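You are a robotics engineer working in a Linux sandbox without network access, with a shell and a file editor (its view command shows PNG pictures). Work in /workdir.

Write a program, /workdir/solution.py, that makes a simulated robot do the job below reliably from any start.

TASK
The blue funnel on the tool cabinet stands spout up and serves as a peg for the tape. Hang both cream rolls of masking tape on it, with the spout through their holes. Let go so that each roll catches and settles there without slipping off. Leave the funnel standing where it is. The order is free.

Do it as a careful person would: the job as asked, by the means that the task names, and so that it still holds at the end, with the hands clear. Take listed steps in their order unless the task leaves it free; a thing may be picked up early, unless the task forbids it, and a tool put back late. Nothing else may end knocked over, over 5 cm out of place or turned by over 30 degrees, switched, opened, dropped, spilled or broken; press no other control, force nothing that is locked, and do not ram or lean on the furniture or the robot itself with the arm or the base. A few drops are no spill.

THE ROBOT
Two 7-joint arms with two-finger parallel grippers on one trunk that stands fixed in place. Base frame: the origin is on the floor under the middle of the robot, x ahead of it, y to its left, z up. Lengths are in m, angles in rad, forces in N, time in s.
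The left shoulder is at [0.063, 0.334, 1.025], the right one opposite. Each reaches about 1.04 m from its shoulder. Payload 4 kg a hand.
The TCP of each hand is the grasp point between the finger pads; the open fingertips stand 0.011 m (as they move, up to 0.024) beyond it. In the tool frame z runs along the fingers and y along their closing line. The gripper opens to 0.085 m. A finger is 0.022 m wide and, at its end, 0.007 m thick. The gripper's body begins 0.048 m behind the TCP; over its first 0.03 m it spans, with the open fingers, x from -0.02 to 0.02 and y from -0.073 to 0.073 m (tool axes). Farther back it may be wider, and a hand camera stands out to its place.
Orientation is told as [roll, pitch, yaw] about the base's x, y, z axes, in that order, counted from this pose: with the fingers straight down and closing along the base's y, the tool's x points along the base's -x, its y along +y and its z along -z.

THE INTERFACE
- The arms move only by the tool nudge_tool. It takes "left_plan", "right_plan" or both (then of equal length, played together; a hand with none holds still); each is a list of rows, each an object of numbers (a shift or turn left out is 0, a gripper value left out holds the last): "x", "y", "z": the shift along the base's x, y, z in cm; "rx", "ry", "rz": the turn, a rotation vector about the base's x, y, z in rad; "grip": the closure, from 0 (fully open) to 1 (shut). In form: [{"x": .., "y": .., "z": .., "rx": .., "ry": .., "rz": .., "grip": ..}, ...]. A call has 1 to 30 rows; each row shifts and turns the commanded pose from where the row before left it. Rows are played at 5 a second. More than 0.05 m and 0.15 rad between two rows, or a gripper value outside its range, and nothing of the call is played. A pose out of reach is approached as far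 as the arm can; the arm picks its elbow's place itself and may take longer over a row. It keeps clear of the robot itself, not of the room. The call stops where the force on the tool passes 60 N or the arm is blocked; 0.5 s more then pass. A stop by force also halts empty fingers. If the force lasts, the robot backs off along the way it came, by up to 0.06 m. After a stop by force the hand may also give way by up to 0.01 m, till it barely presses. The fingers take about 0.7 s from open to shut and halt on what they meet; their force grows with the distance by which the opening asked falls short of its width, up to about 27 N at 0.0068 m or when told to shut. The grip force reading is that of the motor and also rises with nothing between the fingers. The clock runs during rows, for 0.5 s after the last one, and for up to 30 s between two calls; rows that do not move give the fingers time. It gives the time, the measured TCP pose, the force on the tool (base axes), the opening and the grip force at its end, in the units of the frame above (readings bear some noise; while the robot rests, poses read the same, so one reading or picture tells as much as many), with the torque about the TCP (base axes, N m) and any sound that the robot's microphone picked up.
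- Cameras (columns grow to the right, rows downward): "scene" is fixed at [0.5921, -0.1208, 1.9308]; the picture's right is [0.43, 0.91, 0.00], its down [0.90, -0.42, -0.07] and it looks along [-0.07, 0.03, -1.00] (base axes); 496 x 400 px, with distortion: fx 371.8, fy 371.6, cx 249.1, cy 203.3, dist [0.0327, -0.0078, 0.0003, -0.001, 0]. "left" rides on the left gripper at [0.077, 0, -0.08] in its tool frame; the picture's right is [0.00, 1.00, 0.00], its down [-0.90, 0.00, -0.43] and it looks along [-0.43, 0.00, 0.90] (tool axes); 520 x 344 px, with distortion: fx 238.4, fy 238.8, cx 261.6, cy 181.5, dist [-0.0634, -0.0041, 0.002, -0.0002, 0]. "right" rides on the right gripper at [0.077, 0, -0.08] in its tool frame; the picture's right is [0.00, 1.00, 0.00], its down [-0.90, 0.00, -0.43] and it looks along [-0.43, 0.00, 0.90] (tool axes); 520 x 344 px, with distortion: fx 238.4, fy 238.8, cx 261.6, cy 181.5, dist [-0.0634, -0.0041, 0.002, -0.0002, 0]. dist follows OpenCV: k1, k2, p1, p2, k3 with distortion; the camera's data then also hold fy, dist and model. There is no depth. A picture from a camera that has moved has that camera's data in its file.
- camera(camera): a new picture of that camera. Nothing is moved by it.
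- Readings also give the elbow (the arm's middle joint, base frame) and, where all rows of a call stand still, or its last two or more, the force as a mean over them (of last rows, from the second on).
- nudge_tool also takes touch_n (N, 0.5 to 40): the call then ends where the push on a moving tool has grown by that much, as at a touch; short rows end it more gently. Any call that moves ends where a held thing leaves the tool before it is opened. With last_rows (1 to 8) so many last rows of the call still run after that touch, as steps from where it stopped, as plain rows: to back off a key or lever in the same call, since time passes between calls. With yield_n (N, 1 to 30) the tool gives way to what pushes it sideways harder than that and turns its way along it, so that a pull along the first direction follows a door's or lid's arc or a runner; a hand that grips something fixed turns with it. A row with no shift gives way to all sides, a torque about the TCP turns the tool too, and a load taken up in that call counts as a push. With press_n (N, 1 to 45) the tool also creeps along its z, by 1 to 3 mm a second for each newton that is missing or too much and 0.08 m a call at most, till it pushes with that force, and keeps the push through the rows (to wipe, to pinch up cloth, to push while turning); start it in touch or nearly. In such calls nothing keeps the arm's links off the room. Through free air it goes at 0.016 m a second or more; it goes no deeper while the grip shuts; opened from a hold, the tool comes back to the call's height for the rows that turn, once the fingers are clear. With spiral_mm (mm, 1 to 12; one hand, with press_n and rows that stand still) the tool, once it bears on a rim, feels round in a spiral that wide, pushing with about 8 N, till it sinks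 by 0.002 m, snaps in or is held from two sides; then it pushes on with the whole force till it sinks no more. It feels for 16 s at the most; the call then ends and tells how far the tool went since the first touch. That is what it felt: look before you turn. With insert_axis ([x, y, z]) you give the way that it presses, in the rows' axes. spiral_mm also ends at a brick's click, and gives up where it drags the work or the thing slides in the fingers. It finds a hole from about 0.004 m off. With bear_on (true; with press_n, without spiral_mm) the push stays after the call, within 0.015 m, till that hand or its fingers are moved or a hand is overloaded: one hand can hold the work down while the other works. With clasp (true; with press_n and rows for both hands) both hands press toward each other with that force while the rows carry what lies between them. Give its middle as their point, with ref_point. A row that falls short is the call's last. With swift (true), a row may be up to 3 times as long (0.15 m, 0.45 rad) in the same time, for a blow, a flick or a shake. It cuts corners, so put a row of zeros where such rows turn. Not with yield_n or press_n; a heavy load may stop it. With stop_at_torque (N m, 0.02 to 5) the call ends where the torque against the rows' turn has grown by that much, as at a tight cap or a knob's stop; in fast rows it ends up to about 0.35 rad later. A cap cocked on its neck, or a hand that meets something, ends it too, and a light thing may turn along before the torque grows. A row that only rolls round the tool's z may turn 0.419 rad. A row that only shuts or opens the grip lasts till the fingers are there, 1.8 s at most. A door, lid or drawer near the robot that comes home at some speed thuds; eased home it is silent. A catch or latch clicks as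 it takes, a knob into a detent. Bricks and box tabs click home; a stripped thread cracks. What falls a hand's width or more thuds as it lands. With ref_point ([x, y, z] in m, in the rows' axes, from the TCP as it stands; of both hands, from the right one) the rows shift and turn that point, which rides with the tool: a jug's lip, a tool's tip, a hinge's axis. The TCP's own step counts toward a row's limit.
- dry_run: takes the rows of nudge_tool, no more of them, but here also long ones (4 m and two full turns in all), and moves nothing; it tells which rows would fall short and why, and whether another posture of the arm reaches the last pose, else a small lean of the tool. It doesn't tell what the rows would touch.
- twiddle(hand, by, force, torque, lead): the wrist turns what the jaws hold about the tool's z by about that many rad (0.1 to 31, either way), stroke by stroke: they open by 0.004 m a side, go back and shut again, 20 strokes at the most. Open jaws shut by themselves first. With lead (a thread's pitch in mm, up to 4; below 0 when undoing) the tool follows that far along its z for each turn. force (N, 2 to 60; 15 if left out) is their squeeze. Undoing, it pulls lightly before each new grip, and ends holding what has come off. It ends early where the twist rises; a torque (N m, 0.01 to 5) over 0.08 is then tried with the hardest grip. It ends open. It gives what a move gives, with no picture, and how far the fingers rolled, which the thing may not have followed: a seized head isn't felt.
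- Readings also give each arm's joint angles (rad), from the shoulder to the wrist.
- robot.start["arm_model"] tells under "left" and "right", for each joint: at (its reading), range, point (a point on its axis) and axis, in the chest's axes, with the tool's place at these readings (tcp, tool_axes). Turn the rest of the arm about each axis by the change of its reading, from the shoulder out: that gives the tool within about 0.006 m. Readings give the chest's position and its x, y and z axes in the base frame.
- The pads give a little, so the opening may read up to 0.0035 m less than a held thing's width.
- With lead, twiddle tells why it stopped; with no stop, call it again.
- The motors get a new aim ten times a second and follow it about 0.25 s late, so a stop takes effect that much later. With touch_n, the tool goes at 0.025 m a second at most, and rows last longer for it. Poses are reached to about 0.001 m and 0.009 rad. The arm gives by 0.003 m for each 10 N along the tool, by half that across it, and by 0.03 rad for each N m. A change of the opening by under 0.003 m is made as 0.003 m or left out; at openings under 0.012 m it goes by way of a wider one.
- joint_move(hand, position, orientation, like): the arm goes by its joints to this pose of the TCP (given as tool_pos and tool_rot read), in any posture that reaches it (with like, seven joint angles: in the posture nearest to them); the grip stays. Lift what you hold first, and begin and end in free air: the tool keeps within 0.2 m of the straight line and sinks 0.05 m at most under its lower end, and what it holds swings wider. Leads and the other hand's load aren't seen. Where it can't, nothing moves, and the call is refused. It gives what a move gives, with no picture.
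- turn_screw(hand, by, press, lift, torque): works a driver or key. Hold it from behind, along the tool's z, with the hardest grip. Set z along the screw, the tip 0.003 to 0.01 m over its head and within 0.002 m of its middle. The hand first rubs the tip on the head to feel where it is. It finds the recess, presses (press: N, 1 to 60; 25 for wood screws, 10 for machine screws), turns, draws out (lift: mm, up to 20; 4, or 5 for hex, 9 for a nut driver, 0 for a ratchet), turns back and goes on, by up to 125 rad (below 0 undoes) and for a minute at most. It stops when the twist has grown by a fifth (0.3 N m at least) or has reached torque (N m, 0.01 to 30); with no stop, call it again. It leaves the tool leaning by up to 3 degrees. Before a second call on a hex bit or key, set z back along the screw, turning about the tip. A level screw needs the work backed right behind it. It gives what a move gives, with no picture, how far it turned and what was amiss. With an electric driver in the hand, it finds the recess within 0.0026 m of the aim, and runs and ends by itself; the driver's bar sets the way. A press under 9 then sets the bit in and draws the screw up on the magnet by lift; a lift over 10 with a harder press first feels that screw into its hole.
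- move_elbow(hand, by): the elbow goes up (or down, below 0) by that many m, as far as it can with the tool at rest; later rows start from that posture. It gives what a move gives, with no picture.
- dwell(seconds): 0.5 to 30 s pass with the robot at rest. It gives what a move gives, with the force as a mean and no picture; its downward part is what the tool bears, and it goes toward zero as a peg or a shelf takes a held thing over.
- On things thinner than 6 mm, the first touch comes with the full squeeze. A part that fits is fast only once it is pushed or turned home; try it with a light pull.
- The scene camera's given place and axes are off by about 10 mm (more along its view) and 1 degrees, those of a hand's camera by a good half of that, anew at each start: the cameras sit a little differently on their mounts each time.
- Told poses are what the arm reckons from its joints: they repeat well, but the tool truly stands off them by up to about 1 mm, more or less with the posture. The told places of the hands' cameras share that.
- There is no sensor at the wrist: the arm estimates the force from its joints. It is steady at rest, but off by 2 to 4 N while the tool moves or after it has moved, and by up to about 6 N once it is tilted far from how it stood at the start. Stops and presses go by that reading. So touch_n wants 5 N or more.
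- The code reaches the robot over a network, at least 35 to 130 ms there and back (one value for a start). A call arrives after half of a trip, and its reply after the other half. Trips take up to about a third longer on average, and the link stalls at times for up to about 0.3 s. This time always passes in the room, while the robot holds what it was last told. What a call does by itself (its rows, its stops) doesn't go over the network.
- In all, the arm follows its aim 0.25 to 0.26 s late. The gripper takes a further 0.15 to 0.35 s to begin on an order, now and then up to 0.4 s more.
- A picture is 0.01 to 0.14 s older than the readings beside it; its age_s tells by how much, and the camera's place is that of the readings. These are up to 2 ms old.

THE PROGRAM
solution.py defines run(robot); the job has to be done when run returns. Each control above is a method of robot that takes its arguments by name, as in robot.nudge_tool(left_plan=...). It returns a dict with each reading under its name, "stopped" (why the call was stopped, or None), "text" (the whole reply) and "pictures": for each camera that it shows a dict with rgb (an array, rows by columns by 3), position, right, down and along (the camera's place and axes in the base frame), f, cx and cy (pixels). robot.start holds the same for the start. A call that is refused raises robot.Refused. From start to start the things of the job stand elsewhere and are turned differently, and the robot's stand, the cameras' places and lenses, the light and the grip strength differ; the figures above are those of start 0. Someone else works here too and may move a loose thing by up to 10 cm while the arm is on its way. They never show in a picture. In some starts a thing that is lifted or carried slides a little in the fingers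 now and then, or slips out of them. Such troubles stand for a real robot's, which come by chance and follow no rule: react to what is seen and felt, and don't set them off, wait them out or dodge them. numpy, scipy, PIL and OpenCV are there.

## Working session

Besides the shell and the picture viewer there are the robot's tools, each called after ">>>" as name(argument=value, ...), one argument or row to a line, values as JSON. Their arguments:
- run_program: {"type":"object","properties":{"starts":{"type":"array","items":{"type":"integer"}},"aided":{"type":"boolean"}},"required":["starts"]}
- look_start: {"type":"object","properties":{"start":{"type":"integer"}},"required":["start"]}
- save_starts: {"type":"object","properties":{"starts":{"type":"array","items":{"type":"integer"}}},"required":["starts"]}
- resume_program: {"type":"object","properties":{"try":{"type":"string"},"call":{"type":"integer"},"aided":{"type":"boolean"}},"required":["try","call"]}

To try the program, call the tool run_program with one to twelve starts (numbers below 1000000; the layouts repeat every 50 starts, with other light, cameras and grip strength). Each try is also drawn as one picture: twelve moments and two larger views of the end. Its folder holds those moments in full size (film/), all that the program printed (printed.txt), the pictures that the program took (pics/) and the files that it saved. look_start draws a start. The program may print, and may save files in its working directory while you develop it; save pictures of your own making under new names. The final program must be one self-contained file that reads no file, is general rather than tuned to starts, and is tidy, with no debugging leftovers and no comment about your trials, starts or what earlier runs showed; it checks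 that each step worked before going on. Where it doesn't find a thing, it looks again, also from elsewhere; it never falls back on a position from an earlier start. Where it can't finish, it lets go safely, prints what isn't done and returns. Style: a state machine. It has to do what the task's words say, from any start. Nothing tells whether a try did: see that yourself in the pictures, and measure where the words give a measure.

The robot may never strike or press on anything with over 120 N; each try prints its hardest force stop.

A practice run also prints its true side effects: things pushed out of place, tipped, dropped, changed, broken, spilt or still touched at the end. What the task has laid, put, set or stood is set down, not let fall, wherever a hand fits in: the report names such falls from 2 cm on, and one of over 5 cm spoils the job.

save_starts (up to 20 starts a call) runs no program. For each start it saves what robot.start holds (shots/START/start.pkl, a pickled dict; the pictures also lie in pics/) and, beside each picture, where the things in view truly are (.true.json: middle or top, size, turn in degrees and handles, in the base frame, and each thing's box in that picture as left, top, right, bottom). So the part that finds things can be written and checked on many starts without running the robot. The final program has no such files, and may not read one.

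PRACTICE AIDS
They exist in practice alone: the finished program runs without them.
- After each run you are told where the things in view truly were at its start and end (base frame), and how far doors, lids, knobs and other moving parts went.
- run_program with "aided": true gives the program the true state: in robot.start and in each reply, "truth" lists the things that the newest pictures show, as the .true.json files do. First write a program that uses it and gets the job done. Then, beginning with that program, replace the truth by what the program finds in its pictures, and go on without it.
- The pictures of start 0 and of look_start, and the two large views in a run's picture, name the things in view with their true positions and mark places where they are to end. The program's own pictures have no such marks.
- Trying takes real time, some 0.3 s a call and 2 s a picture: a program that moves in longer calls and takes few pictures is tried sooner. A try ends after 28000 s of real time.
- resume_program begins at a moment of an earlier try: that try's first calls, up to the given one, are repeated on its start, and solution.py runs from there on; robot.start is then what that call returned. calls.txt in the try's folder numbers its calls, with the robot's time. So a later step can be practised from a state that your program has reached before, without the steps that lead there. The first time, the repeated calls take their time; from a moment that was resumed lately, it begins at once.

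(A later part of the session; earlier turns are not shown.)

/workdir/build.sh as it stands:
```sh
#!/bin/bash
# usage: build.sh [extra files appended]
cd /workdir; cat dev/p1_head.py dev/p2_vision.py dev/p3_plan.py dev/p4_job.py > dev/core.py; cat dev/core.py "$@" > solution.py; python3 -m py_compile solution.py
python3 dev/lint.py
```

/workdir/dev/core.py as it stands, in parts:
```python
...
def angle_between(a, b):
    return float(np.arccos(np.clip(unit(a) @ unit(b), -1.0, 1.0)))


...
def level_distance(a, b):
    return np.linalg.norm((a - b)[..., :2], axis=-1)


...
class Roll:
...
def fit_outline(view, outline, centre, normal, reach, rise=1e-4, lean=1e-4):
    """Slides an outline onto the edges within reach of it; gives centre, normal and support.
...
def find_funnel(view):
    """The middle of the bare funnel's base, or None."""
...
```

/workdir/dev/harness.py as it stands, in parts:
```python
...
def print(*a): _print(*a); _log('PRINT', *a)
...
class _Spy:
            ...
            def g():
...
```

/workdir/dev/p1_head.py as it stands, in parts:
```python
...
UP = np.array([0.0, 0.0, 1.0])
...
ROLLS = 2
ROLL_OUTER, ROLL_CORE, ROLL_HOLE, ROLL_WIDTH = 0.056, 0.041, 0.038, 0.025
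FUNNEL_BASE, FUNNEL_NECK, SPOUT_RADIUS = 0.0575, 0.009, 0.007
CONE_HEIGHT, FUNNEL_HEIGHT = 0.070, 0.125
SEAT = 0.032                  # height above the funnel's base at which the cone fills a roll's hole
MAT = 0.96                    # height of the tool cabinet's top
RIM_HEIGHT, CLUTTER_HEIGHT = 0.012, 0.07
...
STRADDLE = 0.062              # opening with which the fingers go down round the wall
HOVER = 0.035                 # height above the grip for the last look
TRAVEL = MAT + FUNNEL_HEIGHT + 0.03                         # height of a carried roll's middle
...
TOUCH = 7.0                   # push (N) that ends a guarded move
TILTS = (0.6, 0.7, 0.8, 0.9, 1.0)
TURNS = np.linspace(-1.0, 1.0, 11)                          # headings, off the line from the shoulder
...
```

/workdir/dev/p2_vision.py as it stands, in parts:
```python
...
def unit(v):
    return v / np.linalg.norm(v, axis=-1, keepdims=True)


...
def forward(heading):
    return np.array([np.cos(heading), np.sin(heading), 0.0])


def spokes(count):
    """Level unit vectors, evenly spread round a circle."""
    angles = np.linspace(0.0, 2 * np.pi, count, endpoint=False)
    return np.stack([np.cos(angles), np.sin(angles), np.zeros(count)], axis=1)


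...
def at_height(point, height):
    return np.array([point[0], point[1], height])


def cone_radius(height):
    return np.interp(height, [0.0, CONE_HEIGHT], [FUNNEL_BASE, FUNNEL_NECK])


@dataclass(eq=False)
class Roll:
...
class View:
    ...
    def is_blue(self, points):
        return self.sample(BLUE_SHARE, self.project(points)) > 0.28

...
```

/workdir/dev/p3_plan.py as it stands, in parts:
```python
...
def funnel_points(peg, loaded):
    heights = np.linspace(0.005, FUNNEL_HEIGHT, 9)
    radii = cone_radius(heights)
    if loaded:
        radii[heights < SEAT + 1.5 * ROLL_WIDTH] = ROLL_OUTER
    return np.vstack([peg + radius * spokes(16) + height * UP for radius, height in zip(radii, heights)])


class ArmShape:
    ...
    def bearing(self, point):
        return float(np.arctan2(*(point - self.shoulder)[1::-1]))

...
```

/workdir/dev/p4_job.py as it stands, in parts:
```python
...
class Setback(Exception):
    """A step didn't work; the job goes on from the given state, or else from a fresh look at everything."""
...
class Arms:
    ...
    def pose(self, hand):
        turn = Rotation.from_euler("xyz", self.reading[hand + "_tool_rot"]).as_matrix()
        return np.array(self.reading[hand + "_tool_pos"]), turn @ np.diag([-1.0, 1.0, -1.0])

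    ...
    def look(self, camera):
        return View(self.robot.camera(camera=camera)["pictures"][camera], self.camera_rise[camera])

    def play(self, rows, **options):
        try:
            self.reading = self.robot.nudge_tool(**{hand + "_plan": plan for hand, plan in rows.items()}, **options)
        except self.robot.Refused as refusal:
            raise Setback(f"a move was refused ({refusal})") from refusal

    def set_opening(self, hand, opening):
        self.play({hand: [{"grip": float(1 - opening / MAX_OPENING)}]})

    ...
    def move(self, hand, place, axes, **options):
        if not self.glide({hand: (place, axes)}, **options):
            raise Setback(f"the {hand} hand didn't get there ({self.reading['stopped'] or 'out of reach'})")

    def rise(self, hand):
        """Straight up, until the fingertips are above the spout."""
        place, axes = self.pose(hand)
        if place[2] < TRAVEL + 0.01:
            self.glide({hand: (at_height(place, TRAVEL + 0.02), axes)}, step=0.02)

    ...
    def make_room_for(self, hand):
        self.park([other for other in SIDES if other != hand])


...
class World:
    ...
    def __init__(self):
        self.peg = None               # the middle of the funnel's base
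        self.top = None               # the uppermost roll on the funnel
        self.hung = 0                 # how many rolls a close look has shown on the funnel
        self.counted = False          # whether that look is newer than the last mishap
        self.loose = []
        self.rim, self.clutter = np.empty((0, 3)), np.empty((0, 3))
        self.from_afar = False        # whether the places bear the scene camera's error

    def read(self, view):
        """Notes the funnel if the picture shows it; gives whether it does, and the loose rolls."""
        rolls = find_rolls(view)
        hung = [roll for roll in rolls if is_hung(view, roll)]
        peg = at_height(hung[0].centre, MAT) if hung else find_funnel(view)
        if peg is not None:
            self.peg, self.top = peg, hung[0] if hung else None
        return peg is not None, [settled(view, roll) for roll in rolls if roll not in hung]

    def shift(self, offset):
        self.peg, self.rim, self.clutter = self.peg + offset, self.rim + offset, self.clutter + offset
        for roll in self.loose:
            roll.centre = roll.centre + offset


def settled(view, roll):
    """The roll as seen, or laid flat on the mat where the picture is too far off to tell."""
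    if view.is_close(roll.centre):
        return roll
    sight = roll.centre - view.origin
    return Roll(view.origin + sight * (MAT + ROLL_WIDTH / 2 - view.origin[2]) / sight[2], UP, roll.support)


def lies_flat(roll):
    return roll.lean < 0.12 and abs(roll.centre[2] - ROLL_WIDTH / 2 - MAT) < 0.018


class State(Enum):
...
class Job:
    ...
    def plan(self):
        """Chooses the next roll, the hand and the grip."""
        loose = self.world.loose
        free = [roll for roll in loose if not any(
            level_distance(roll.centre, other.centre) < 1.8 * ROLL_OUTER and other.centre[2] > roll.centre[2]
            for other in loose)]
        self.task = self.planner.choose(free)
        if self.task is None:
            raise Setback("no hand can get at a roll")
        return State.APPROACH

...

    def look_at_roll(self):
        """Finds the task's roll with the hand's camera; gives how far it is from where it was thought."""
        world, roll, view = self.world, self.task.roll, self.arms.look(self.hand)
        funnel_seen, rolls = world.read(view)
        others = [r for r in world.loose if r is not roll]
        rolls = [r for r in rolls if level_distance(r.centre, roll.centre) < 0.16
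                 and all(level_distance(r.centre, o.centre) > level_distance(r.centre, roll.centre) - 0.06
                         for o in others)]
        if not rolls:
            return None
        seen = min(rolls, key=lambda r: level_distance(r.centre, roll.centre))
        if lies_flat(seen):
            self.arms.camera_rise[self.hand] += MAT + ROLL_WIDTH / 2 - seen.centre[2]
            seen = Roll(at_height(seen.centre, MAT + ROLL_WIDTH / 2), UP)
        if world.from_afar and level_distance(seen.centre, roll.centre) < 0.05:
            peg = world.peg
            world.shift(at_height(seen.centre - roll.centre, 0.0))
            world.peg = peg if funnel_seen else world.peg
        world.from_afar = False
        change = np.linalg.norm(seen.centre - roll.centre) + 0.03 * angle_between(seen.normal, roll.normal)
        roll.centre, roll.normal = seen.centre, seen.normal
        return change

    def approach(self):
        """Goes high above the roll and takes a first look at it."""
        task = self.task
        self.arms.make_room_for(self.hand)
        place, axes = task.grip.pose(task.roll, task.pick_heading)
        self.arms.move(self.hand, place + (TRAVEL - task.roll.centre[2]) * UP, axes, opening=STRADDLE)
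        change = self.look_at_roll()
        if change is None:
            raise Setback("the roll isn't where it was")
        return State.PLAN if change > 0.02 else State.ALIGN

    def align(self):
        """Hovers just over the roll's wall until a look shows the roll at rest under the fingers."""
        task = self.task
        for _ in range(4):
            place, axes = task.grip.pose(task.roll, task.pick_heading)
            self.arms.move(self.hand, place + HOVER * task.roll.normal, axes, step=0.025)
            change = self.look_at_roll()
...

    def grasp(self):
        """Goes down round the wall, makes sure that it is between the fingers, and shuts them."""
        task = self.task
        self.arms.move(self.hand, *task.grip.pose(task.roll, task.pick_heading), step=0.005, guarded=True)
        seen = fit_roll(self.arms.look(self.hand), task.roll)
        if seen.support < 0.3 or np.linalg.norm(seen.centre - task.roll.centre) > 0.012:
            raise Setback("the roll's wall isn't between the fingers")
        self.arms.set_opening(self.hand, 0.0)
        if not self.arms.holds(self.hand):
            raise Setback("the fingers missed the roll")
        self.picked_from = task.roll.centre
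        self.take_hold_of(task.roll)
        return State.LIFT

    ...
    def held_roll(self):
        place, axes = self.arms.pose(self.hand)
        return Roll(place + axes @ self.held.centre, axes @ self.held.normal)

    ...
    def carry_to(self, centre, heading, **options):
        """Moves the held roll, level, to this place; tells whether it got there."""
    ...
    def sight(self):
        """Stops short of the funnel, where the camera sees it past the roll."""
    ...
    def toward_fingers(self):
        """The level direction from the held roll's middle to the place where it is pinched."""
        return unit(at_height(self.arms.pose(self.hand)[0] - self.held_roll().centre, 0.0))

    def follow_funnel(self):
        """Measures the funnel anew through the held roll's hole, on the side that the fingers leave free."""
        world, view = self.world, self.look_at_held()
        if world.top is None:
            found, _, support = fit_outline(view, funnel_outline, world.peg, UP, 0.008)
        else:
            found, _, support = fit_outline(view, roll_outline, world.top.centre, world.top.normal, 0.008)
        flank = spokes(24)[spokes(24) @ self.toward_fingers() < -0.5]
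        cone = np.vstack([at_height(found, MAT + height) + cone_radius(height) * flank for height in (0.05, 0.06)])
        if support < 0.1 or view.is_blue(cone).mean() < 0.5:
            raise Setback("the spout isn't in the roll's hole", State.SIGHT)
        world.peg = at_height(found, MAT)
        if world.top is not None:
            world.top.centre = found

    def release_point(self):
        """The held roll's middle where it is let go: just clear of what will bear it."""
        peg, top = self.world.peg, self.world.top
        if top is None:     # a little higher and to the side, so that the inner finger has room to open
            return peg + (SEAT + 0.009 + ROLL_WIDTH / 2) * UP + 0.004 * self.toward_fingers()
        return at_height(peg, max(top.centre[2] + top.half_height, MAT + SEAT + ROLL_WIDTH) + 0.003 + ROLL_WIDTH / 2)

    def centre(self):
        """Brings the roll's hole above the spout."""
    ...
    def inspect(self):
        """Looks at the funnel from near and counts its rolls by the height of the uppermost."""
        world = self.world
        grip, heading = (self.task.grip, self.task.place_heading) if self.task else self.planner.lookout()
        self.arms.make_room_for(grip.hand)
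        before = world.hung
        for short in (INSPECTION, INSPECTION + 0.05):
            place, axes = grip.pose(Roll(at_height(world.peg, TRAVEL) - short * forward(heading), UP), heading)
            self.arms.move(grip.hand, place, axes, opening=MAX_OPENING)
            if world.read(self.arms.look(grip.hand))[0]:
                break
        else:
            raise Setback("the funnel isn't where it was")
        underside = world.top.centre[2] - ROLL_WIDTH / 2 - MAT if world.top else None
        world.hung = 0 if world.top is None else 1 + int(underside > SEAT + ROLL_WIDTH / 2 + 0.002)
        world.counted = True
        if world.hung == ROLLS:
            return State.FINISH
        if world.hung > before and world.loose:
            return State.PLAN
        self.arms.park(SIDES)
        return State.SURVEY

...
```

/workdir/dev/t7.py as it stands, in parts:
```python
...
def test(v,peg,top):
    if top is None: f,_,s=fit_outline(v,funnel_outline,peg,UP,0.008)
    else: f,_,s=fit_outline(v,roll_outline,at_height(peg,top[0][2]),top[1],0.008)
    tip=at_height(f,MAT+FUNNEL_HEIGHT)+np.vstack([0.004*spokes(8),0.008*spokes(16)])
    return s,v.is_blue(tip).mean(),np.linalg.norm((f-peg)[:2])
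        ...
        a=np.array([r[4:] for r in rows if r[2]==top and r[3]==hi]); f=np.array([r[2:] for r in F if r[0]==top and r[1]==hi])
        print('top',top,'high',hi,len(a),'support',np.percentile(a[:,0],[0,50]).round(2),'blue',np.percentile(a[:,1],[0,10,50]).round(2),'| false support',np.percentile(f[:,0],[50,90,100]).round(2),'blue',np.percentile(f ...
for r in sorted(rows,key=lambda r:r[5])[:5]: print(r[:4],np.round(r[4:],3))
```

```bash
cd /workdir; cat > dev/ed.py <<'E'
def edit(p,a,b):
    p='/workdir/dev/'+p; s=open(p).read(); assert s.count(a)==1,(p,s.count(a),a); open(p,'w').write(s.replace(a,b))
E
python3 - <<'E'
import sys; sys.path.insert(0,'dev'); from ed import edit
edit('p4_job.py','''        flank = spokes(24)[spokes(24) @ self.toward_fingers() < -0.5]
        cone = np.vstack([at_height(found, MAT + height) + cone_radius(height) * flank for height in (0.05, 0.06)])
        if support < 0.1 or view.is_blue(cone).mean() < 0.5:
''','''        spout = np.vstack([at_height(found, MAT + FUNNEL_HEIGHT - down) + SPOUT_RADIUS * spokes(12)
                           for down in (0.0, 0.01, 0.02)])
        if support < 0.1 or view.is_blue(spout).mean() < 0.2:
''')
edit('p4_job.py','''through the held roll's hole, on the side that the fingers leave free."""''','''through the held roll's hole; the fingers hide much of it."""''')
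edit('p1_head.py','TILTS = (0.6, 0.7, 0.8, 0.9, 1.0)','TILTS = (0.6, 0.7, 0.8, 0.9)')
edit('p3_plan.py',"radii = cone_radius(heights)","radii = np.interp(heights, [0.0, CONE_HEIGHT], [FUNNEL_BASE, FUNNEL_NECK])")
edit('p2_vision.py','''def cone_radius(height):
    return np.interp(height, [0.0, CONE_HEIGHT], [FUNNEL_BASE, FUNNEL_NECK])


''','')
edit('t7.py',"tip=at_height(f,MAT+FUNNEL_HEIGHT)+np.vstack([0.004*spokes(8),0.008*spokes(16)])","tip=np.vstack([at_height(f, MAT + FUNNEL_HEIGHT - down) + SPOUT_RADIUS * spokes(12) for down in (0.0, 0.01, 0.02)])")
edit('t7.py',"f[:,1]>0.3","f[:,1]>0.2")
E
cat > dev/inject.py <<'E'


# ---- injected mishaps (development only) ----
import glob as _glob, json as _json
def _layout(spy):
    f = [t['centre'] for t in spy.start['truth'] if t['name'] == 'funnel'][0]
    for n, c in _FUNNELS.items():
        if abs(c[0] - f[0]) + abs(c[1] - f[1]) < 0.002: return int(n)
def _inject(job, spy):
    global TILTS
    kind, which = _SCENARIO[_layout(spy)]; print('scenario', kind, which)
    if kind == 'tilt': TILTS = (which,); return
    if kind == 'relay':
        old = job.planner.choose; done = []
        def choose(rolls):
            if done: return old(rolls)
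            p = min(map(job.planner.relay, rolls), key=lambda p: p.cost)
            if np.isfinite(p.cost):
                return p
            return old(rolls)
        job.planner.choose = choose
        sd = job.set_down
        def set_down(): done.append(1); return sd()
        job.set_down = set_down
        return
    if kind == 'blind':
        cam = spy.camera
        def camera(camera):
            r = cam(camera)
            if camera == 'scene': r['pictures'][camera]['rgb'] = r['pictures'][camera]['rgb'] * 0 + 90
            return r
        spy.camera = camera; return
    count = [0]; sight = job.sight
    def drop_at():
        w, t = job.world, job.task; h = t.place_heading; here = job.held_roll().centre
        others = [r for r in w.loose if r is not t.roll]
        if kind == 'lift': return here, t.pick_heading
        if kind == 'cone': return at_height(w.peg, TRAVEL) - 0.08 * forward(h), h
        if kind == 'spout': return at_height(w.peg, TRAVEL) - 0.05 * forward(h), h
        if kind == 'hole': return at_height(w.peg, TRAVEL) - 0.01 * forward(h), h
        if kind == 'other': return at_height(others[0].centre, TRAVEL) + 0.075 * unit(at_height(here - others[0].centre, 0)), job.planner.shapes[job.hand].bearing(others[0].centre)
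        if kind == 'stack': return at_height(others[0].centre, TRAVEL) + 0.025 * unit(at_height(here - others[0].centre, 0)), job.planner.shapes[job.hand].bearing(others[0].centre)
    def faulty():
        count[0] += 1
        if count[0] == which:
            if kind in ('cone', 'spout', 'hole'): sight()
            job.carry_to(*drop_at(), step=0.03)
            job.arms.set_opening(job.hand, 0.04); job.arms.play({job.hand: [{}] * 3}); job.arms.set_opening(job.hand, 0.0)
        return sight()
    job.sight = faulty
E
cat > dev/mk.py <<'E'
import sys,json,glob
F={}
for n in range(30):
    for f in glob.glob(f'/workdir/shots/{n}/pics/*scene*.true.json'):
        d=json.load(open(f)); d=d if isinstance(d,list) else d.get('things',d)
        F[n]=[t['centre'] for t in d if t['name']=='funnel'][0]
open('/workdir/dev/scen.py','w').write(f'_FUNNELS = {F}\n_SCENARIO = {sys.argv[1]}\n'); print(len(F))
E
python3 dev/mk.py "{0:('lift',1),1:('cone',1),3:('cone',2),8:('hole',1),9:('hole',2),10:('other',1),11:('stack',1),12:('spout',1)}"
./build.sh dev/harness.py dev/inject.py dev/scen.py; python3 dev/t7.py 007 008 009 010
```

```text
30
unused globals: []
top 0 high 1 40 support [0.25 0.3 ] blue [0.72 0.75 0.94] | false support [0.   0.02 0.17] blue [0.   0.11 0.78] accepted 0.01
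top 0 high 0 20 support [0.17 0.23] blue [0.61 0.66 0.72] | false support [0.   0.02 0.06] blue [0.   0.2  0.75] accepted 0.0
top 1 high 1 23 support [0.22 0.43] blue [0.53 0.57 0.81] | false support [0.05 0.08 0.12] blue [0.   0.03 0.36] accepted 0.0
top 1 high 0 20 support [0.2  0.29] blue [0.5  0.58 0.78] | false support [0.03 0.08 0.14] blue [0.   0.14 0.39] accepted 0.0
('008_start8', '19thread', True, np.False_) [0.242 0.5   0.   ]
('008_start9', '18thread', True, np.False_) [0.318 0.528 0.001]
('010_start29', '19centre', True, np.True_) [0.223 0.528 0.001]
('010_start29', '21centre', True, np.True_) [0.227 0.528 0.001]
('010_start29', '23centre', True, np.True_) [0.231 0.556 0.001]
```

>>> run_program(
  starts=[100,101,103,108,109,110,111,112],
  aided=true,
)

```text
start 100: the program ran to its end; ended at 101 s after 67 calls; force stops 0; side effects: none; picture: runs/011_start100/film.png
truly, at the start (base frame, m): masking tape middle [0.594, -0.176, 0.972], turned 109.0 degrees; funnel middle [0.767, -0.15, 1.022], turned -149.0 degrees; masking tape middle [0.533, 0.036, 0.972], turned -68.0 degrees; top tool cabinet drawer middle [0.568, 0.0, 0.863], slid to 0.0 (shut 0.0, open 0.375)
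truly, at the end (base frame, m): masking tape middle [0.778, -0.143, 1.03], turned 119.0 degrees; funnel middle [0.768, -0.148, 1.022], turned -148.0 degrees; masking tape middle [0.778, -0.145, 1.005], turned -87.0 degrees
truly, parts that move: top tool cabinet drawer slides from 0 (shut) to 375 (open) mm: 0 at the start, 0 to 0 on the way, 0 at the end; second tool cabinet drawer slides from 0 (shut) to 375 (open) mm: 0 at the start, 0 to 0 on the way, 0 at the end; third tool cabinet drawer slides from 0 (shut) to 375 (open) mm: 0 at the start, 0 to 0 on the way, 0 at the end
scenario lift 1
sight: the roll slipped out of the fingers
Both rolls hang on the funnel.

start 101: the program ran to its end; ended at 106 s after 67 calls; force stops 0; side effects: funnel was pushed out of place; picture: runs/011_start101/film.png
truly, at the start (base frame, m): masking tape middle [0.565, 0.015, 0.972], turned -30.0 degrees; funnel middle [0.816, 0.218, 1.022], turned -165.0 degrees; masking tape middle [0.645, 0.258, 0.972], turned 66.0 degrees
truly, at the end (base frame, m): masking tape middle [0.881, 0.214, 1.03], turned 19.0 degrees; funnel middle [0.872, 0.21, 1.022], turned -171.0 degrees; masking tape middle [0.882, 0.212, 1.005], turned 69.0 degrees
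truly, parts that move: top tool cabinet drawer slides from 0 (shut) to 375 (open) mm: 0 at the start, 0 to 0 on the way, 0 at the end; second tool cabinet drawer slides from 0 (shut) to 375 (open) mm: 0 at the start, 0 to 0 on the way, 0 at the end; third tool cabinet drawer slides from 0 (shut) to 375 (open) mm: 0 at the start, 0 to 0 on the way, 0 at the end
scenario cone 1
sight: the roll slipped out of the fingers
Both rolls hang on the funnel.

start 103: the program ran to its end; ended at 108 s after 71 calls; force stops 0; side effects: none; picture: runs/011_start103/film.png
truly, at the start (base frame, m): masking tape middle [0.631, -0.104, 0.972], turned -134.0 degrees; funnel middle [0.738, 0.065, 1.022], turned -99.0 degrees; masking tape middle [0.674, 0.234, 0.972], turned 108.0 degrees; left supply cupboard door middle [0.459, -0.788, 0.92], turned to 0.0 degrees (shut 0.0, open 105.0); top tool cabinet drawer middle [0.568, 0.0, 0.863], slid to 0.0 (shut 0.0, open 0.375)
truly, at the end (base frame, m): masking tape middle [0.744, 0.08, 1.006], turned -127.0 degrees; funnel middle [0.752, 0.067, 1.022], turned -99.0 degrees; masking tape middle [0.732, 0.091, 1.029], turned 116.0 degrees
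truly, parts that move: left supply cupboard door turns from 0 (shut) to 105 (open) degrees: 0 at the start, 0 to 0 on the way, 0 at the end; top tool cabinet drawer slides from 0 (shut) to 375 (open) mm: 0 at the start, 0 to 0 on the way, 0 at the end; second tool cabinet drawer slides from 0 (shut) to 375 (open) mm: 0 at the start, 0 to 0 on the way, 0 at the end; third tool cabinet drawer slides from 0 (shut) to 375 (open) mm: 0 at the start, 0 to 0 on the way, 0 at the end
scenario cone 2
sight: the roll slipped out of the fingers
Both rolls hang on the funnel.

start 108: the program ran to its end; ended at 81 s after 51 calls; force stops 0; side effects: masking tape was dropped, not set down; picture: runs/011_start108/film.png
truly, at the start (base frame, m): masking tape middle [0.606, 0.068, 0.972], turned 39.0 degrees; funnel middle [0.842, 0.29, 1.022], turned -123.0 degrees; masking tape middle [0.587, 0.26, 0.972], turned -166.0 degrees; top tool cabinet drawer middle [0.618, 0.05, 0.863], slid to 0.0 (shut 0.0, open 0.375)
truly, at the end (base frame, m): masking tape middle [0.845, 0.303, 1.005], turned 84.0 degrees; funnel middle [0.839, 0.295, 1.022], turned -126.0 degrees; masking tape middle [0.845, 0.305, 1.03], turned 179.0 degrees
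truly, parts that move: top tool cabinet drawer slides from 0 (shut) to 375 (open) mm: 0 at the start, 0 to 0 on the way, 0 at the end; second tool cabinet drawer slides from 0 (shut) to 375 (open) mm: 0 at the start, 0 to 0 on the way, 0 at the end; third tool cabinet drawer slides from 0 (shut) to 375 (open) mm: 0 at the start, 0 to 0 on the way, 0 at the end
scenario hole 1
align: the roll has moved
sight: the roll slipped out of the fingers
Both rolls hang on the funnel.

start 109: the program ran to its end; ended at 84 s after 48 calls; force stops 0; side effects: masking tape was dropped, not set down; picture: runs/011_start109/film.png
truly, at the start (base frame, m): masking tape middle [0.57, -0.025, 0.972], turned 167.0 degrees; funnel middle [0.68, 0.175, 1.022], turned 80.0 degrees; masking tape middle [0.512, 0.297, 0.972], turned 125.0 degrees; top tool cabinet drawer middle [0.568, 0.05, 0.863], slid to 0.0 (shut 0.0, open 0.375)
truly, at the end (base frame, m): masking tape middle [0.666, 0.156, 1.03], turned 176.0 degrees; funnel middle [0.681, 0.174, 1.022], turned 80.0 degrees; masking tape middle [0.678, 0.163, 1.005], turned 110.0 degrees
truly, parts that move: top tool cabinet drawer slides from 0 (shut) to 375 (open) mm: 0 at the start, 0 to 0 on the way, 0 at the end; left supply cupboard door turns from 0 (shut) to 105 (open) degrees: 0 at the start, 0 to 0 on the way, 0 at the end; second tool cabinet drawer slides from 0 (shut) to 375 (open) mm: 0 at the start, 0 to 0 on the way, 0 at the end; third tool cabinet drawer slides from 0 (shut) to 375 (open) mm: 0 at the start, 0 to 0 on the way, 0 at the end
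scenario hole 2
sight: the roll slipped out of the fingers
Both rolls hang on the funnel.

start 110: the program ran to its end; ended at 108 s after 67 calls; force stops 0; side effects: none; picture: runs/011_start110/film.png
truly, at the start (base frame, m): masking tape middle [0.597, -0.106, 0.972], turned -100.0 degrees; funnel middle [0.758, 0.262, 1.022], turned 170.0 degrees; masking tape middle [0.591, 0.078, 0.972], turned -6.0 degrees; top tool cabinet drawer middle [0.518, 0.0, 0.863], slid to 0.0 (shut 0.0, open 0.375)
truly, at the end (base frame, m): masking tape middle [0.769, 0.261, 1.03], turned -82.0 degrees; funnel middle [0.757, 0.263, 1.022], turned 169.0 degrees; masking tape middle [0.768, 0.261, 1.005], turned 48.0 degrees
truly, parts that move: top tool cabinet drawer slides from 0 (shut) to 375 (open) mm: 0 at the start, 0 to 0 on the way, 0 at the end; second tool cabinet drawer slides from 0 (shut) to 375 (open) mm: 0 at the start, 0 to 0 on the way, 0 at the end; third tool cabinet drawer slides from 0 (shut) to 375 (open) mm: 0 at the start, 0 to 0 on the way, 0 at the end
scenario other 1
sight: the roll slipped out of the fingers
Both rolls hang on the funnel.

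start 111: the program ran to its end; ended at 109 s after 70 calls; force stops 0; side effects: none; picture: runs/011_start111/film.png
truly, at the start (base frame, m): masking tape middle [0.588, 0.056, 0.972], turned -28.0 degrees; funnel middle [0.745, 0.067, 1.022], turned 87.0 degrees; masking tape middle [0.743, 0.226, 0.972], turned -101.0 degrees; top tool cabinet drawer middle [0.618, 0.0, 0.863], slid to 0.0 (shut 0.0, open 0.375)
truly, at the end (base frame, m): masking tape middle [0.744, 0.057, 1.007], turned -46.0 degrees; funnel middle [0.744, 0.066, 1.022], turned 86.0 degrees; masking tape middle [0.745, 0.058, 1.032], turned -154.0 degrees
truly, parts that move: top tool cabinet drawer slides from 0 (shut) to 375 (open) mm: 0 at the start, 0 to 0 on the way, 0 at the end; second tool cabinet drawer slides from 0 (shut) to 375 (open) mm: 0 at the start, 0 to 0 on the way, 0 at the end; third tool cabinet drawer slides from 0 (shut) to 375 (open) mm: 0 at the start, 0 to 0 on the way, 0 at the end
scenario stack 1
sight: the roll slipped out of the fingers
Both rolls hang on the funnel.

start 112: the program ran to its end; ended at 102 s after 69 calls; force stops 0; side effects: masking tape tipped; picture: runs/011_start112/film.png
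truly, at the start (base frame, m): masking tape middle [0.533, -0.042, 0.972], turned 164.0 degrees; funnel middle [0.724, 0.177, 1.022], turned -96.0 degrees; masking tape middle [0.571, 0.188, 0.972], turned -96.0 degrees; top tool cabinet drawer middle [0.568, 0.05, 0.863], slid to 0.0 (shut 0.0, open 0.375)
truly, at the end (base frame, m): masking tape middle [0.726, 0.189, 1.032], turned -24.0 degrees; funnel middle [0.725, 0.176, 1.022], turned -96.0 degrees; masking tape middle [0.725, 0.188, 1.007], turned -81.0 degrees
truly, parts that move: top tool cabinet drawer slides from 0 (shut) to 375 (open) mm: 0 at the start, 0 to 0 on the way, 0 at the end; second tool cabinet drawer slides from 0 (shut) to 375 (open) mm: 0 at the start, 0 to 0 on the way, 0 at the end; third tool cabinet drawer slides from 0 (shut) to 375 (open) mm: 0 at the start, 0 to 0 on the way, 0 at the end
scenario spout 1
sight: the roll slipped out of the fingers
Both rolls hang on the funnel.
```

```bash
cd /workdir; ./build.sh dev/harness.py; cat > dev/stats.py <<'E'
# grip depth, funnel shift and final seating from truth
import sys,pickle,glob,numpy as np
sys.path.insert(0,'dev'); from core import *
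def axis(ft): return np.array(ft['centre'][:2])-0.01*np.array([np.cos(np.radians(ft['yaw'])),np.sin(np.radians(ft['yaw']))])
for run in sorted(sum([glob.glob('runs/'+a+'*') for a in sys.argv[1:]],[])):
    P=list(pickle.load(open(run+'/pics.pkl','rb')).values()); g=[]
    for i,p in enumerate(P):
        if p['state']=='lift' and P[i-1]['state']=='grasp':
            r=p['reading']; h=p['camera']; place=np.array(r[h+'_tool_pos']); A=Rotation.from_euler('xyz',r[h+'_tool_rot']).as_matrix()@np.diag([-1.,1,-1])
            t=min([t for t in p['truth'] if t['name']=='masking tape'],key=lambda t:np.linalg.norm(np.array(t['centre'])-place))
            d=np.array(t['centre'])-place; g.append(f"ahead {d[:2]@unit(A[:2,2])*1000:.0f} w {r[h+'_gripper_width']*1000:.1f} f {r[h+'_gripper_force']:.0f}")
    F=[[t for t in p['truth'] if t['name']=='funnel'] for p in P]; F=[f[0] for f in F if f]
    last=[t for t in P[-1]['truth'] if t['name']=='masking tape']
    print(run[5:],g,'funnel moved',round(np.linalg.norm(axis(F[-1])-axis(F[0]))*1000),'rolls',[(t['centre'][2],round(np.linalg.norm(np.array(t['centre'][:2])-axis(F[-1]))*1000),t['tilt']) for t in sorted(last,key=lambda t:t['centre'][2])])
E
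python3 dev/stats.py 010 011; python3 - <<'E'
import pickle,cv2,numpy as np
ims=[]
for s in (101,103,109,110,111,112):
    P=pickle.load(open(f'runs/011_start{s}/pics.pkl','rb')); K=list(P)
    i=[j for j,k in enumerate(K) if 'survey' in k][1]
    for k in (K[i],K[i+1],K[-1]):
        im=cv2.resize(P[k]['rgb'][:,:,::-1].copy(),(420,280)); cv2.putText(im,f'{s} {k}',(5,20),0,0.6,(0,255,255),2); ims.append(im)
cv2.imwrite('m.png',np.vstack([np.hstack(ims[i:i+3]) for i in range(0,len(ims),3)]))
E
```

```text
unused globals: []
010_start22 ['ahead 10 w 20.1 f 23', 'ahead 10 w 19.6 f 23'] funnel moved 1 rolls [(1.005, 2, 3), (1.03, 1, 3)]
010_start23 ['ahead 7 w 19.0 f 24', 'ahead 9 w 19.7 f 24'] funnel moved 2 rolls [(1.006, 1, 2), (1.031, 3, 2)]
010_start29 ['ahead 9 w 19.1 f 38', 'ahead 6 w 19.4 f 39'] funnel moved 3 rolls [(1.007, 1, 2), (1.031, 4, 2)]
010_start54 ['ahead 8 w 19.9 f 23', 'ahead 9 w 18.4 f 23'] funnel moved 2 rolls [(1.005, 1, 1), (1.03, 3, 1)]
010_start61 ['ahead 10 w 20.0 f 28', 'ahead 8 w 19.2 f 28'] funnel moved 2 rolls [(1.005, 1, 0), (1.03, 1, 0)]
010_start62 ['ahead 8 w 20.0 f 28', 'ahead 9 w 20.0 f 28'] funnel moved 1 rolls [(1.005, 0, 0), (1.03, 2, 0)]
010_start63 ['ahead 9 w 20.1 f 32', 'ahead 9 w 19.5 f 32'] funnel moved 1 rolls [(1.006, 2, 3), (1.031, 1, 3)]
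010_start64 ['ahead 9 w 18.9 f 29', 'ahead 8 w 19.2 f 29'] funnel moved 2 rolls [(1.005, 1, 2), (1.03, 1, 2)]
010_start65 ['ahead 9 w 18.7 f 38', 'ahead 9 w 18.7 f 38'] funnel moved 3 rolls [(1.006, 2, 2), (1.031, 2, 2)]
010_start66 ['ahead 8 w 19.9 f 43', 'ahead 9 w 18.8 f 43'] funnel moved 0 rolls [(1.005, 2, 3), (1.03, 2, 3)]
010_start67 ['ahead 8 w 18.4 f 35', 'ahead 8 w 17.5 f 35'] funnel moved 1 rolls [(1.005, 0, 0), (1.03, 1, 0)]
010_start68 ['ahead 8 w 19.6 f 25', 'ahead 10 w 19.1 f 25'] funnel moved 1 rolls [(1.007, 1, 1), (1.032, 1, 1)]
011_start100 ['ahead 10 w 20.0 f 35', 'ahead 10 w 19.6 f 35', 'ahead 9 w 18.4 f 35'] funnel moved 2 rolls [(1.005, 3, 3), (1.03, 2, 3)]
011_start101 ['ahead 9 w 20.0 f 44', 'ahead 9 w 20.0 f 44', 'ahead 9 w 19.5 f 43'] funnel moved 57 rolls [(1.005, 0, 0), (1.03, 3, 0)]
011_start103 ['ahead 7 w 19.2 f 24', 'ahead 7 w 20.0 f 24', 'ahead 14 w 21.1 f 24'] funnel moved 14 rolls [(1.006, 10, 14), (1.029, 26, 14)]
011_start108 ['ahead 9 w 18.7 f 40', 'ahead 9 w 18.7 f 40'] funnel moved 5 rolls [(1.005, 0, 1), (1.03, 2, 1)]
011_start109 ['ahead 10 w 18.7 f 34', 'ahead 9 w 18.7 f 34'] funnel moved 1 rolls [(1.005, 2, 3), (1.03, 16, 3)]
011_start110 ['ahead 8 w 20.0 f 30', 'ahead 9 w 19.6 f 30', 'ahead 7 w 18.8 f 30'] funnel moved 1 rolls [(1.005, 1, 2), (1.03, 2, 2)]
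011_start111 ['ahead 8 w 19.5 f 33', 'ahead 9 w 19.2 f 33', 'ahead 9 w 19.5 f 34'] funnel moved 2 rolls [(1.007, 1, 2), (1.032, 3, 2)]
011_start112 ['ahead 8 w 20.0 f 38', 'ahead 7 w 19.2 f 38', 'ahead 9 w 18.8 f 38'] funnel moved 1 rolls [(1.007, 2, 2), (1.032, 3, 178)]
```

View /workdir/m.png

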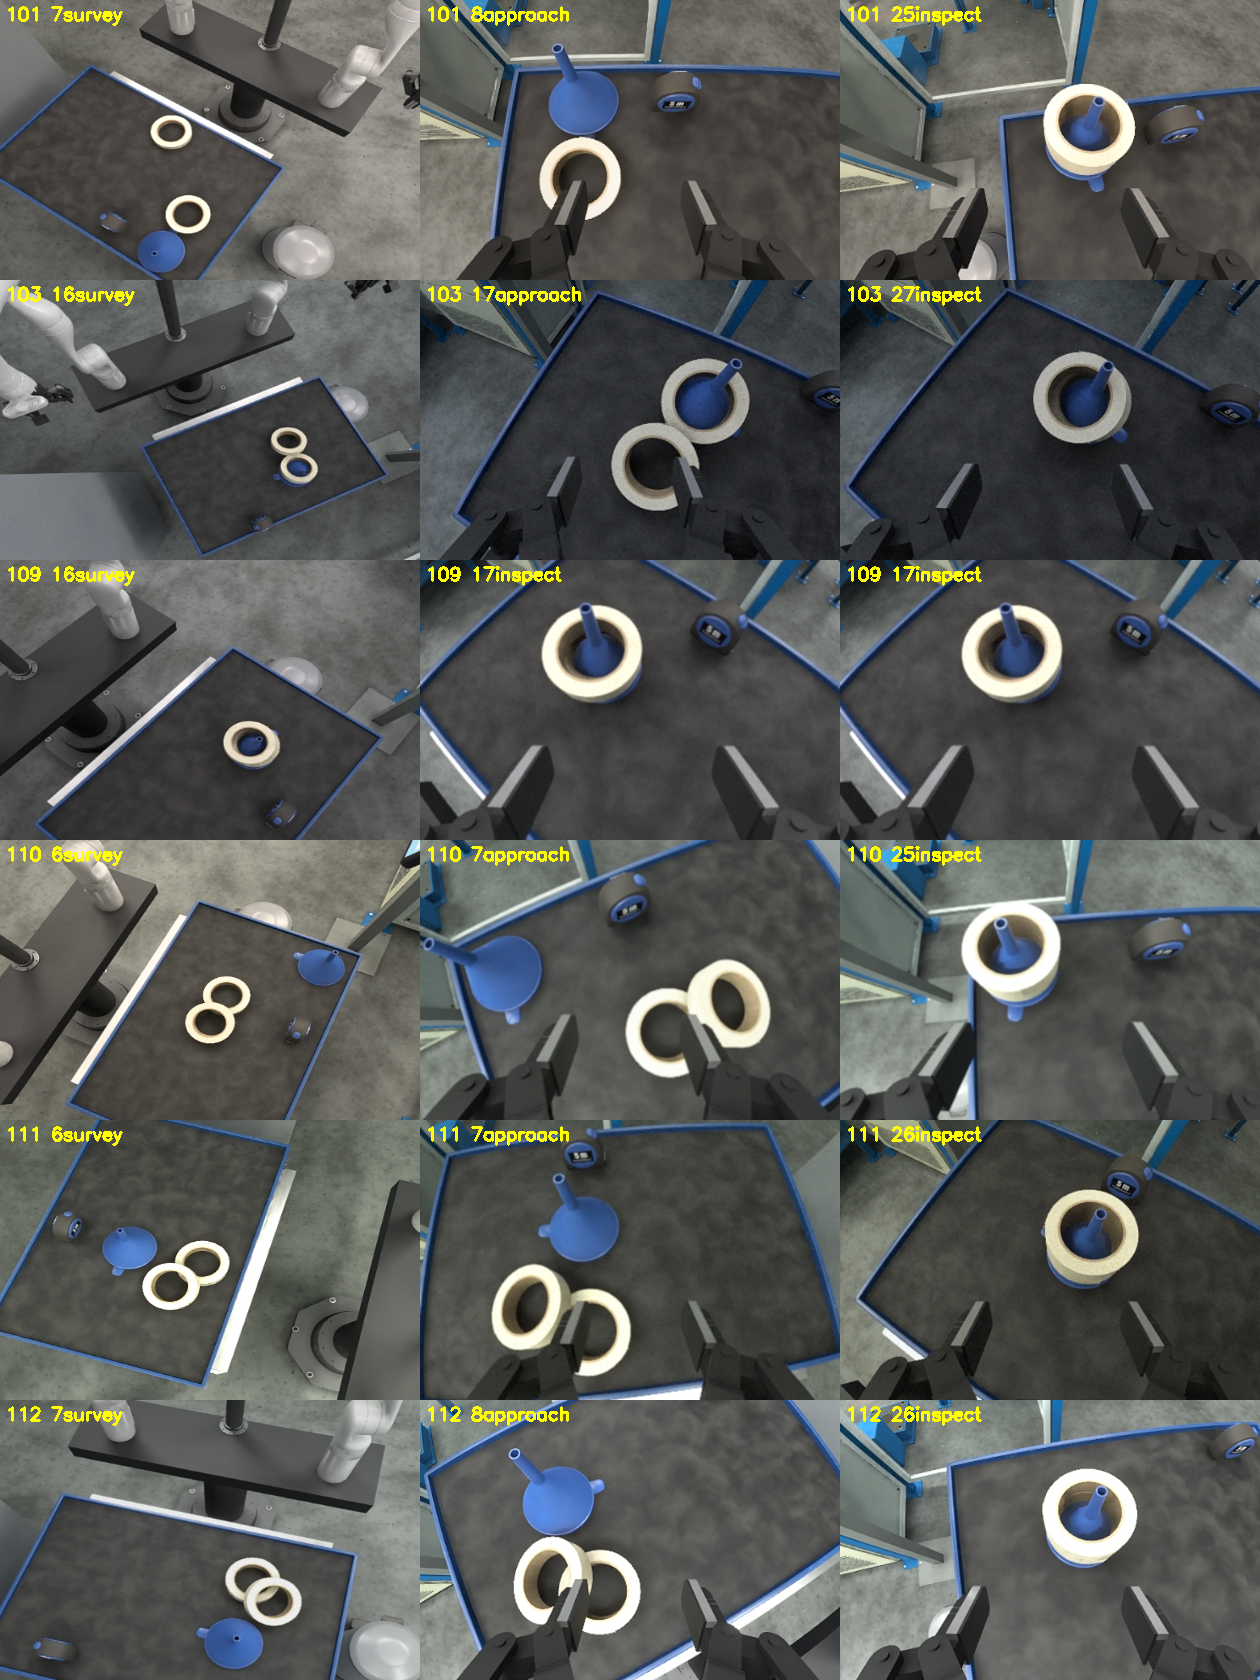

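```bash
cd /workdir; python3 - <<'E'
import sys; sys.path.insert(0,'dev'); from ed import edit
P='p4_job.py'
edit('p1_head.py','''MAT = 0.96 ''','''ROCKER = 0.039                # a roll rocks on the cone about a point this far under its middle
MAT = 0.96 ''')
edit(P,'''        peg = at_height(hung[0].centre, MAT) if hung else find_funnel(view)
''','''        peg = foot_under(hung[0]) if hung else find_funnel(view)
''')
edit(P,'''    def shift(self, offset):
''','''    def match(self, seen):
        """Which of the seen rolls each loose one is, the nearest first; the rest are added."""
        pairs = {}
        for known, roll in sorted(product(self.loose, seen), key=lambda p: level_distance(p[0].centre, p[1].centre)):
            if known not in pairs and roll not in pairs.values() and level_distance(known.centre, roll.centre) < 0.16:
                pairs[known] = roll
        self.loose = (self.loose + [roll for roll in seen if roll not in pairs.values()])[:ROLLS]
        return pairs

    def next_rolls(self):
        """The loose rolls that lie under no other; of these, first any that is in the funnel's way."""
        def covers(upper, lower):
            return (level_distance(upper.centre, lower.centre) < 1.95 * ROLL_OUTER
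                    and upper.centre[2] > lower.centre[2] + 0.004)

        free = [roll for roll in self.loose if not any(covers(other, roll) for other in self.loose)]
        return [roll for roll in free if level_distance(roll.centre, self.peg) < 1.8 * ROLL_OUTER] or free

    def shift(self, offset):
''')
edit(P,'''def settled(view, roll):''','''def foot_under(roll):
    """The middle of the funnel's base, told from a roll that hangs on it."""
    return at_height(roll.centre - ROCKER * roll.normal, MAT)


def settled(view, roll):''')
edit(P,'''        loose = self.world.loose
        free = [roll for roll in loose if not any(
            level_distance(roll.centre, other.centre) < 1.8 * ROLL_OUTER and other.centre[2] > roll.centre[2]
            for other in loose)]
        self.task = self.planner.choose(free)
''','''        self.task = self.planner.choose(self.world.next_rolls())
''')
s=open('dev/'+P).read()
a=s.index("    def look_at_roll(self):"); b=s.index("    def grasp(self):")
s=s[:a]+'''    def look_at_roll(self):
        """Measures the loose rolls with the hand's camera; gives how far off the task's roll was."""
        world, roll = self.world, self.task.roll
        funnel_seen, rolls = world.read(self.arms.look(self.hand))
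        seen = world.match(rolls)
        if roll not in seen:
            return np.inf
        offset = seen[roll].centre - roll.centre
        if world.from_afar and np.linalg.norm(offset) < 0.05:
            world.shift(at_height(offset, 0.0), peg_too=not funnel_seen)
        world.from_afar = False
        before = Roll(roll.centre, roll.normal)
        for known, found in seen.items():
            flat = lies_flat(found)
            known.centre = at_height(found.centre, MAT + ROLL_WIDTH / 2) if flat else found.centre
            known.normal = UP if flat else found.normal
        self.arms.camera_rise[self.hand] += roll.centre[2] - seen[roll].centre[2]
        return np.linalg.norm(roll.centre - before.centre) + 0.03 * angle_between(roll.normal, before.normal)

    def look_from_above(self):
        """Checks from high up that the task's roll lies where the plan has it, and is free to take."""
        change = self.look_at_roll()
        if np.isinf(change):
            raise Setback("the roll isn't where it was")
        if change > 0.02 or self.task.roll not in self.world.next_rolls():
            raise Setback("the roll lies otherwise than planned for", State.PLAN)

    def approach(self):
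        """Goes high above the roll and takes a first look at it."""
        task = self.task
        self.arms.make_room_for(self.hand)
        place, axes = task.grip.pose(task.roll, task.pick_heading)
        self.arms.move(self.hand, place + (TRAVEL - task.roll.centre[2]) * UP, axes, opening=STRADDLE)
        self.look_from_above()
        return State.ALIGN

    def align(self):
        """Hovers just over the roll's wall until a look shows the roll at rest under the fingers."""
        task = self.task
        for _ in range(4):
            place, axes = task.grip.pose(task.roll, task.pick_heading)
            self.arms.move(self.hand, place + HOVER * task.roll.normal, axes, step=0.025)
            change = self.look_at_roll()
            if change < 0.004:
                return State.GRASP
            if change > 0.02:
                break
        self.arms.rise(self.hand)
        self.look_from_above()
        raise Setback("the roll has moved", State.PLAN)

'''+s[b:]
open('dev/'+P,'w').write(s)
edit(P,'''    def shift(self, offset):
        self.peg, self.rim, self.clutter = self.peg + offset, self.rim + offset, self.clutter + offset
''','''    def shift(self, offset, peg_too):
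        """Takes the scene camera's error out of the places."""
        self.peg, self.rim, self.clutter = self.peg + peg_too * offset, self.rim + offset, self.clutter + offset
''')
edit(P,'''            found, _, support = fit_outline(view, funnel_outline, world.peg, UP, 0.008)
        else:
            found, _, support = fit_outline(view, roll_outline, world.top.centre, world.top.normal, 0.008)
        spout = np.vstack([at_height(found, MAT + FUNNEL_HEIGHT - down) + SPOUT_RADIUS * spokes(12)
                           for down in (0.0, 0.01, 0.02)])
        if support < 0.1 or view.is_blue(spout).mean() < 0.2:
            raise Setback("the spout isn't in the roll's hole", State.SIGHT)
        world.peg = at_height(found, MAT)
        if world.top is not None:
            world.top.centre = found
''','''            top = None
            peg, _, support = fit_outline(view, funnel_outline, world.peg, UP, 0.008)
        else:
            top = Roll(*fit_outline(view, roll_outline, world.top.centre, world.top.normal, 0.008))
            peg, support = foot_under(top), top.support
        spout = np.vstack([peg + (FUNNEL_HEIGHT - down) * UP + SPOUT_RADIUS * spokes(12) for down in (0, 0.01, 0.02)])
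        if support < 0.1 or view.is_blue(spout).mean() < 0.2:
            raise Setback("the spout isn't in the roll's hole", State.SIGHT)
        world.peg, world.top = peg, top
''')
edit(P,'''        return at_height(peg, max(top.centre[2] + top.half_height, MAT + SEAT + ROLL_WIDTH) + 0.003 + ROLL_WIDTH / 2)
''','''        return at_height(peg, max(top.centre[2], MAT + SEAT + ROLL_WIDTH / 2) + ROLL_WIDTH + 0.003)
''')
edit(P,'''        if world.hung > before and world.loose:
            return State.PLAN
''','''        if self.task and world.hung <= before:
            raise Setback("the roll didn't stay on the funnel")
        if world.loose:
            return State.PLAN
''')
edit(P,"self.picked_from = task.roll.centre\n","self.picked_from = at_height(task.roll.centre, MAT + ROLL_WIDTH / 2)\n")
E
python3 dev/mk.py "{0:('blind',1),1:('relay',1),3:('cone',2),8:('tilt',0.9),9:('tilt',0.6),10:('other',1),11:('stack',1),15:('tilt',0.9),29:('relay',1),5:('blind',1)}"
./build.sh dev/harness.py dev/inject.py dev/scen.py
```

```text
30
unused globals: []
```

```bash
cd /workdir; python3 - <<'E'
import sys; sys.path.insert(0,'dev'); from ed import edit
P='p4_job.py'
edit(P,'''        """Which of the seen rolls each loose one is, the nearest first; the rest are added."""''','''        """Which of the seen rolls each loose one is, the nearest first."""''')
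edit(P,'''        self.loose = (self.loose + [roll for roll in seen if roll not in pairs.values()])[:ROLLS]
''','')
edit(P,'''        world.from_afar = False
        before = Roll(roll.centre, roll.normal)
''','''        world.from_afar = False
        world.loose = (world.loose + [found for found in rolls if found not in seen.values()])[:ROLLS]
        before = Roll(roll.centre, roll.normal)
''')
edit(P,"        before = world.hung\n","        before = int(world.top is not None)\n")
E
./build.sh dev/harness.py dev/inject.py dev/scen.py
```

```text
unused globals: []
```

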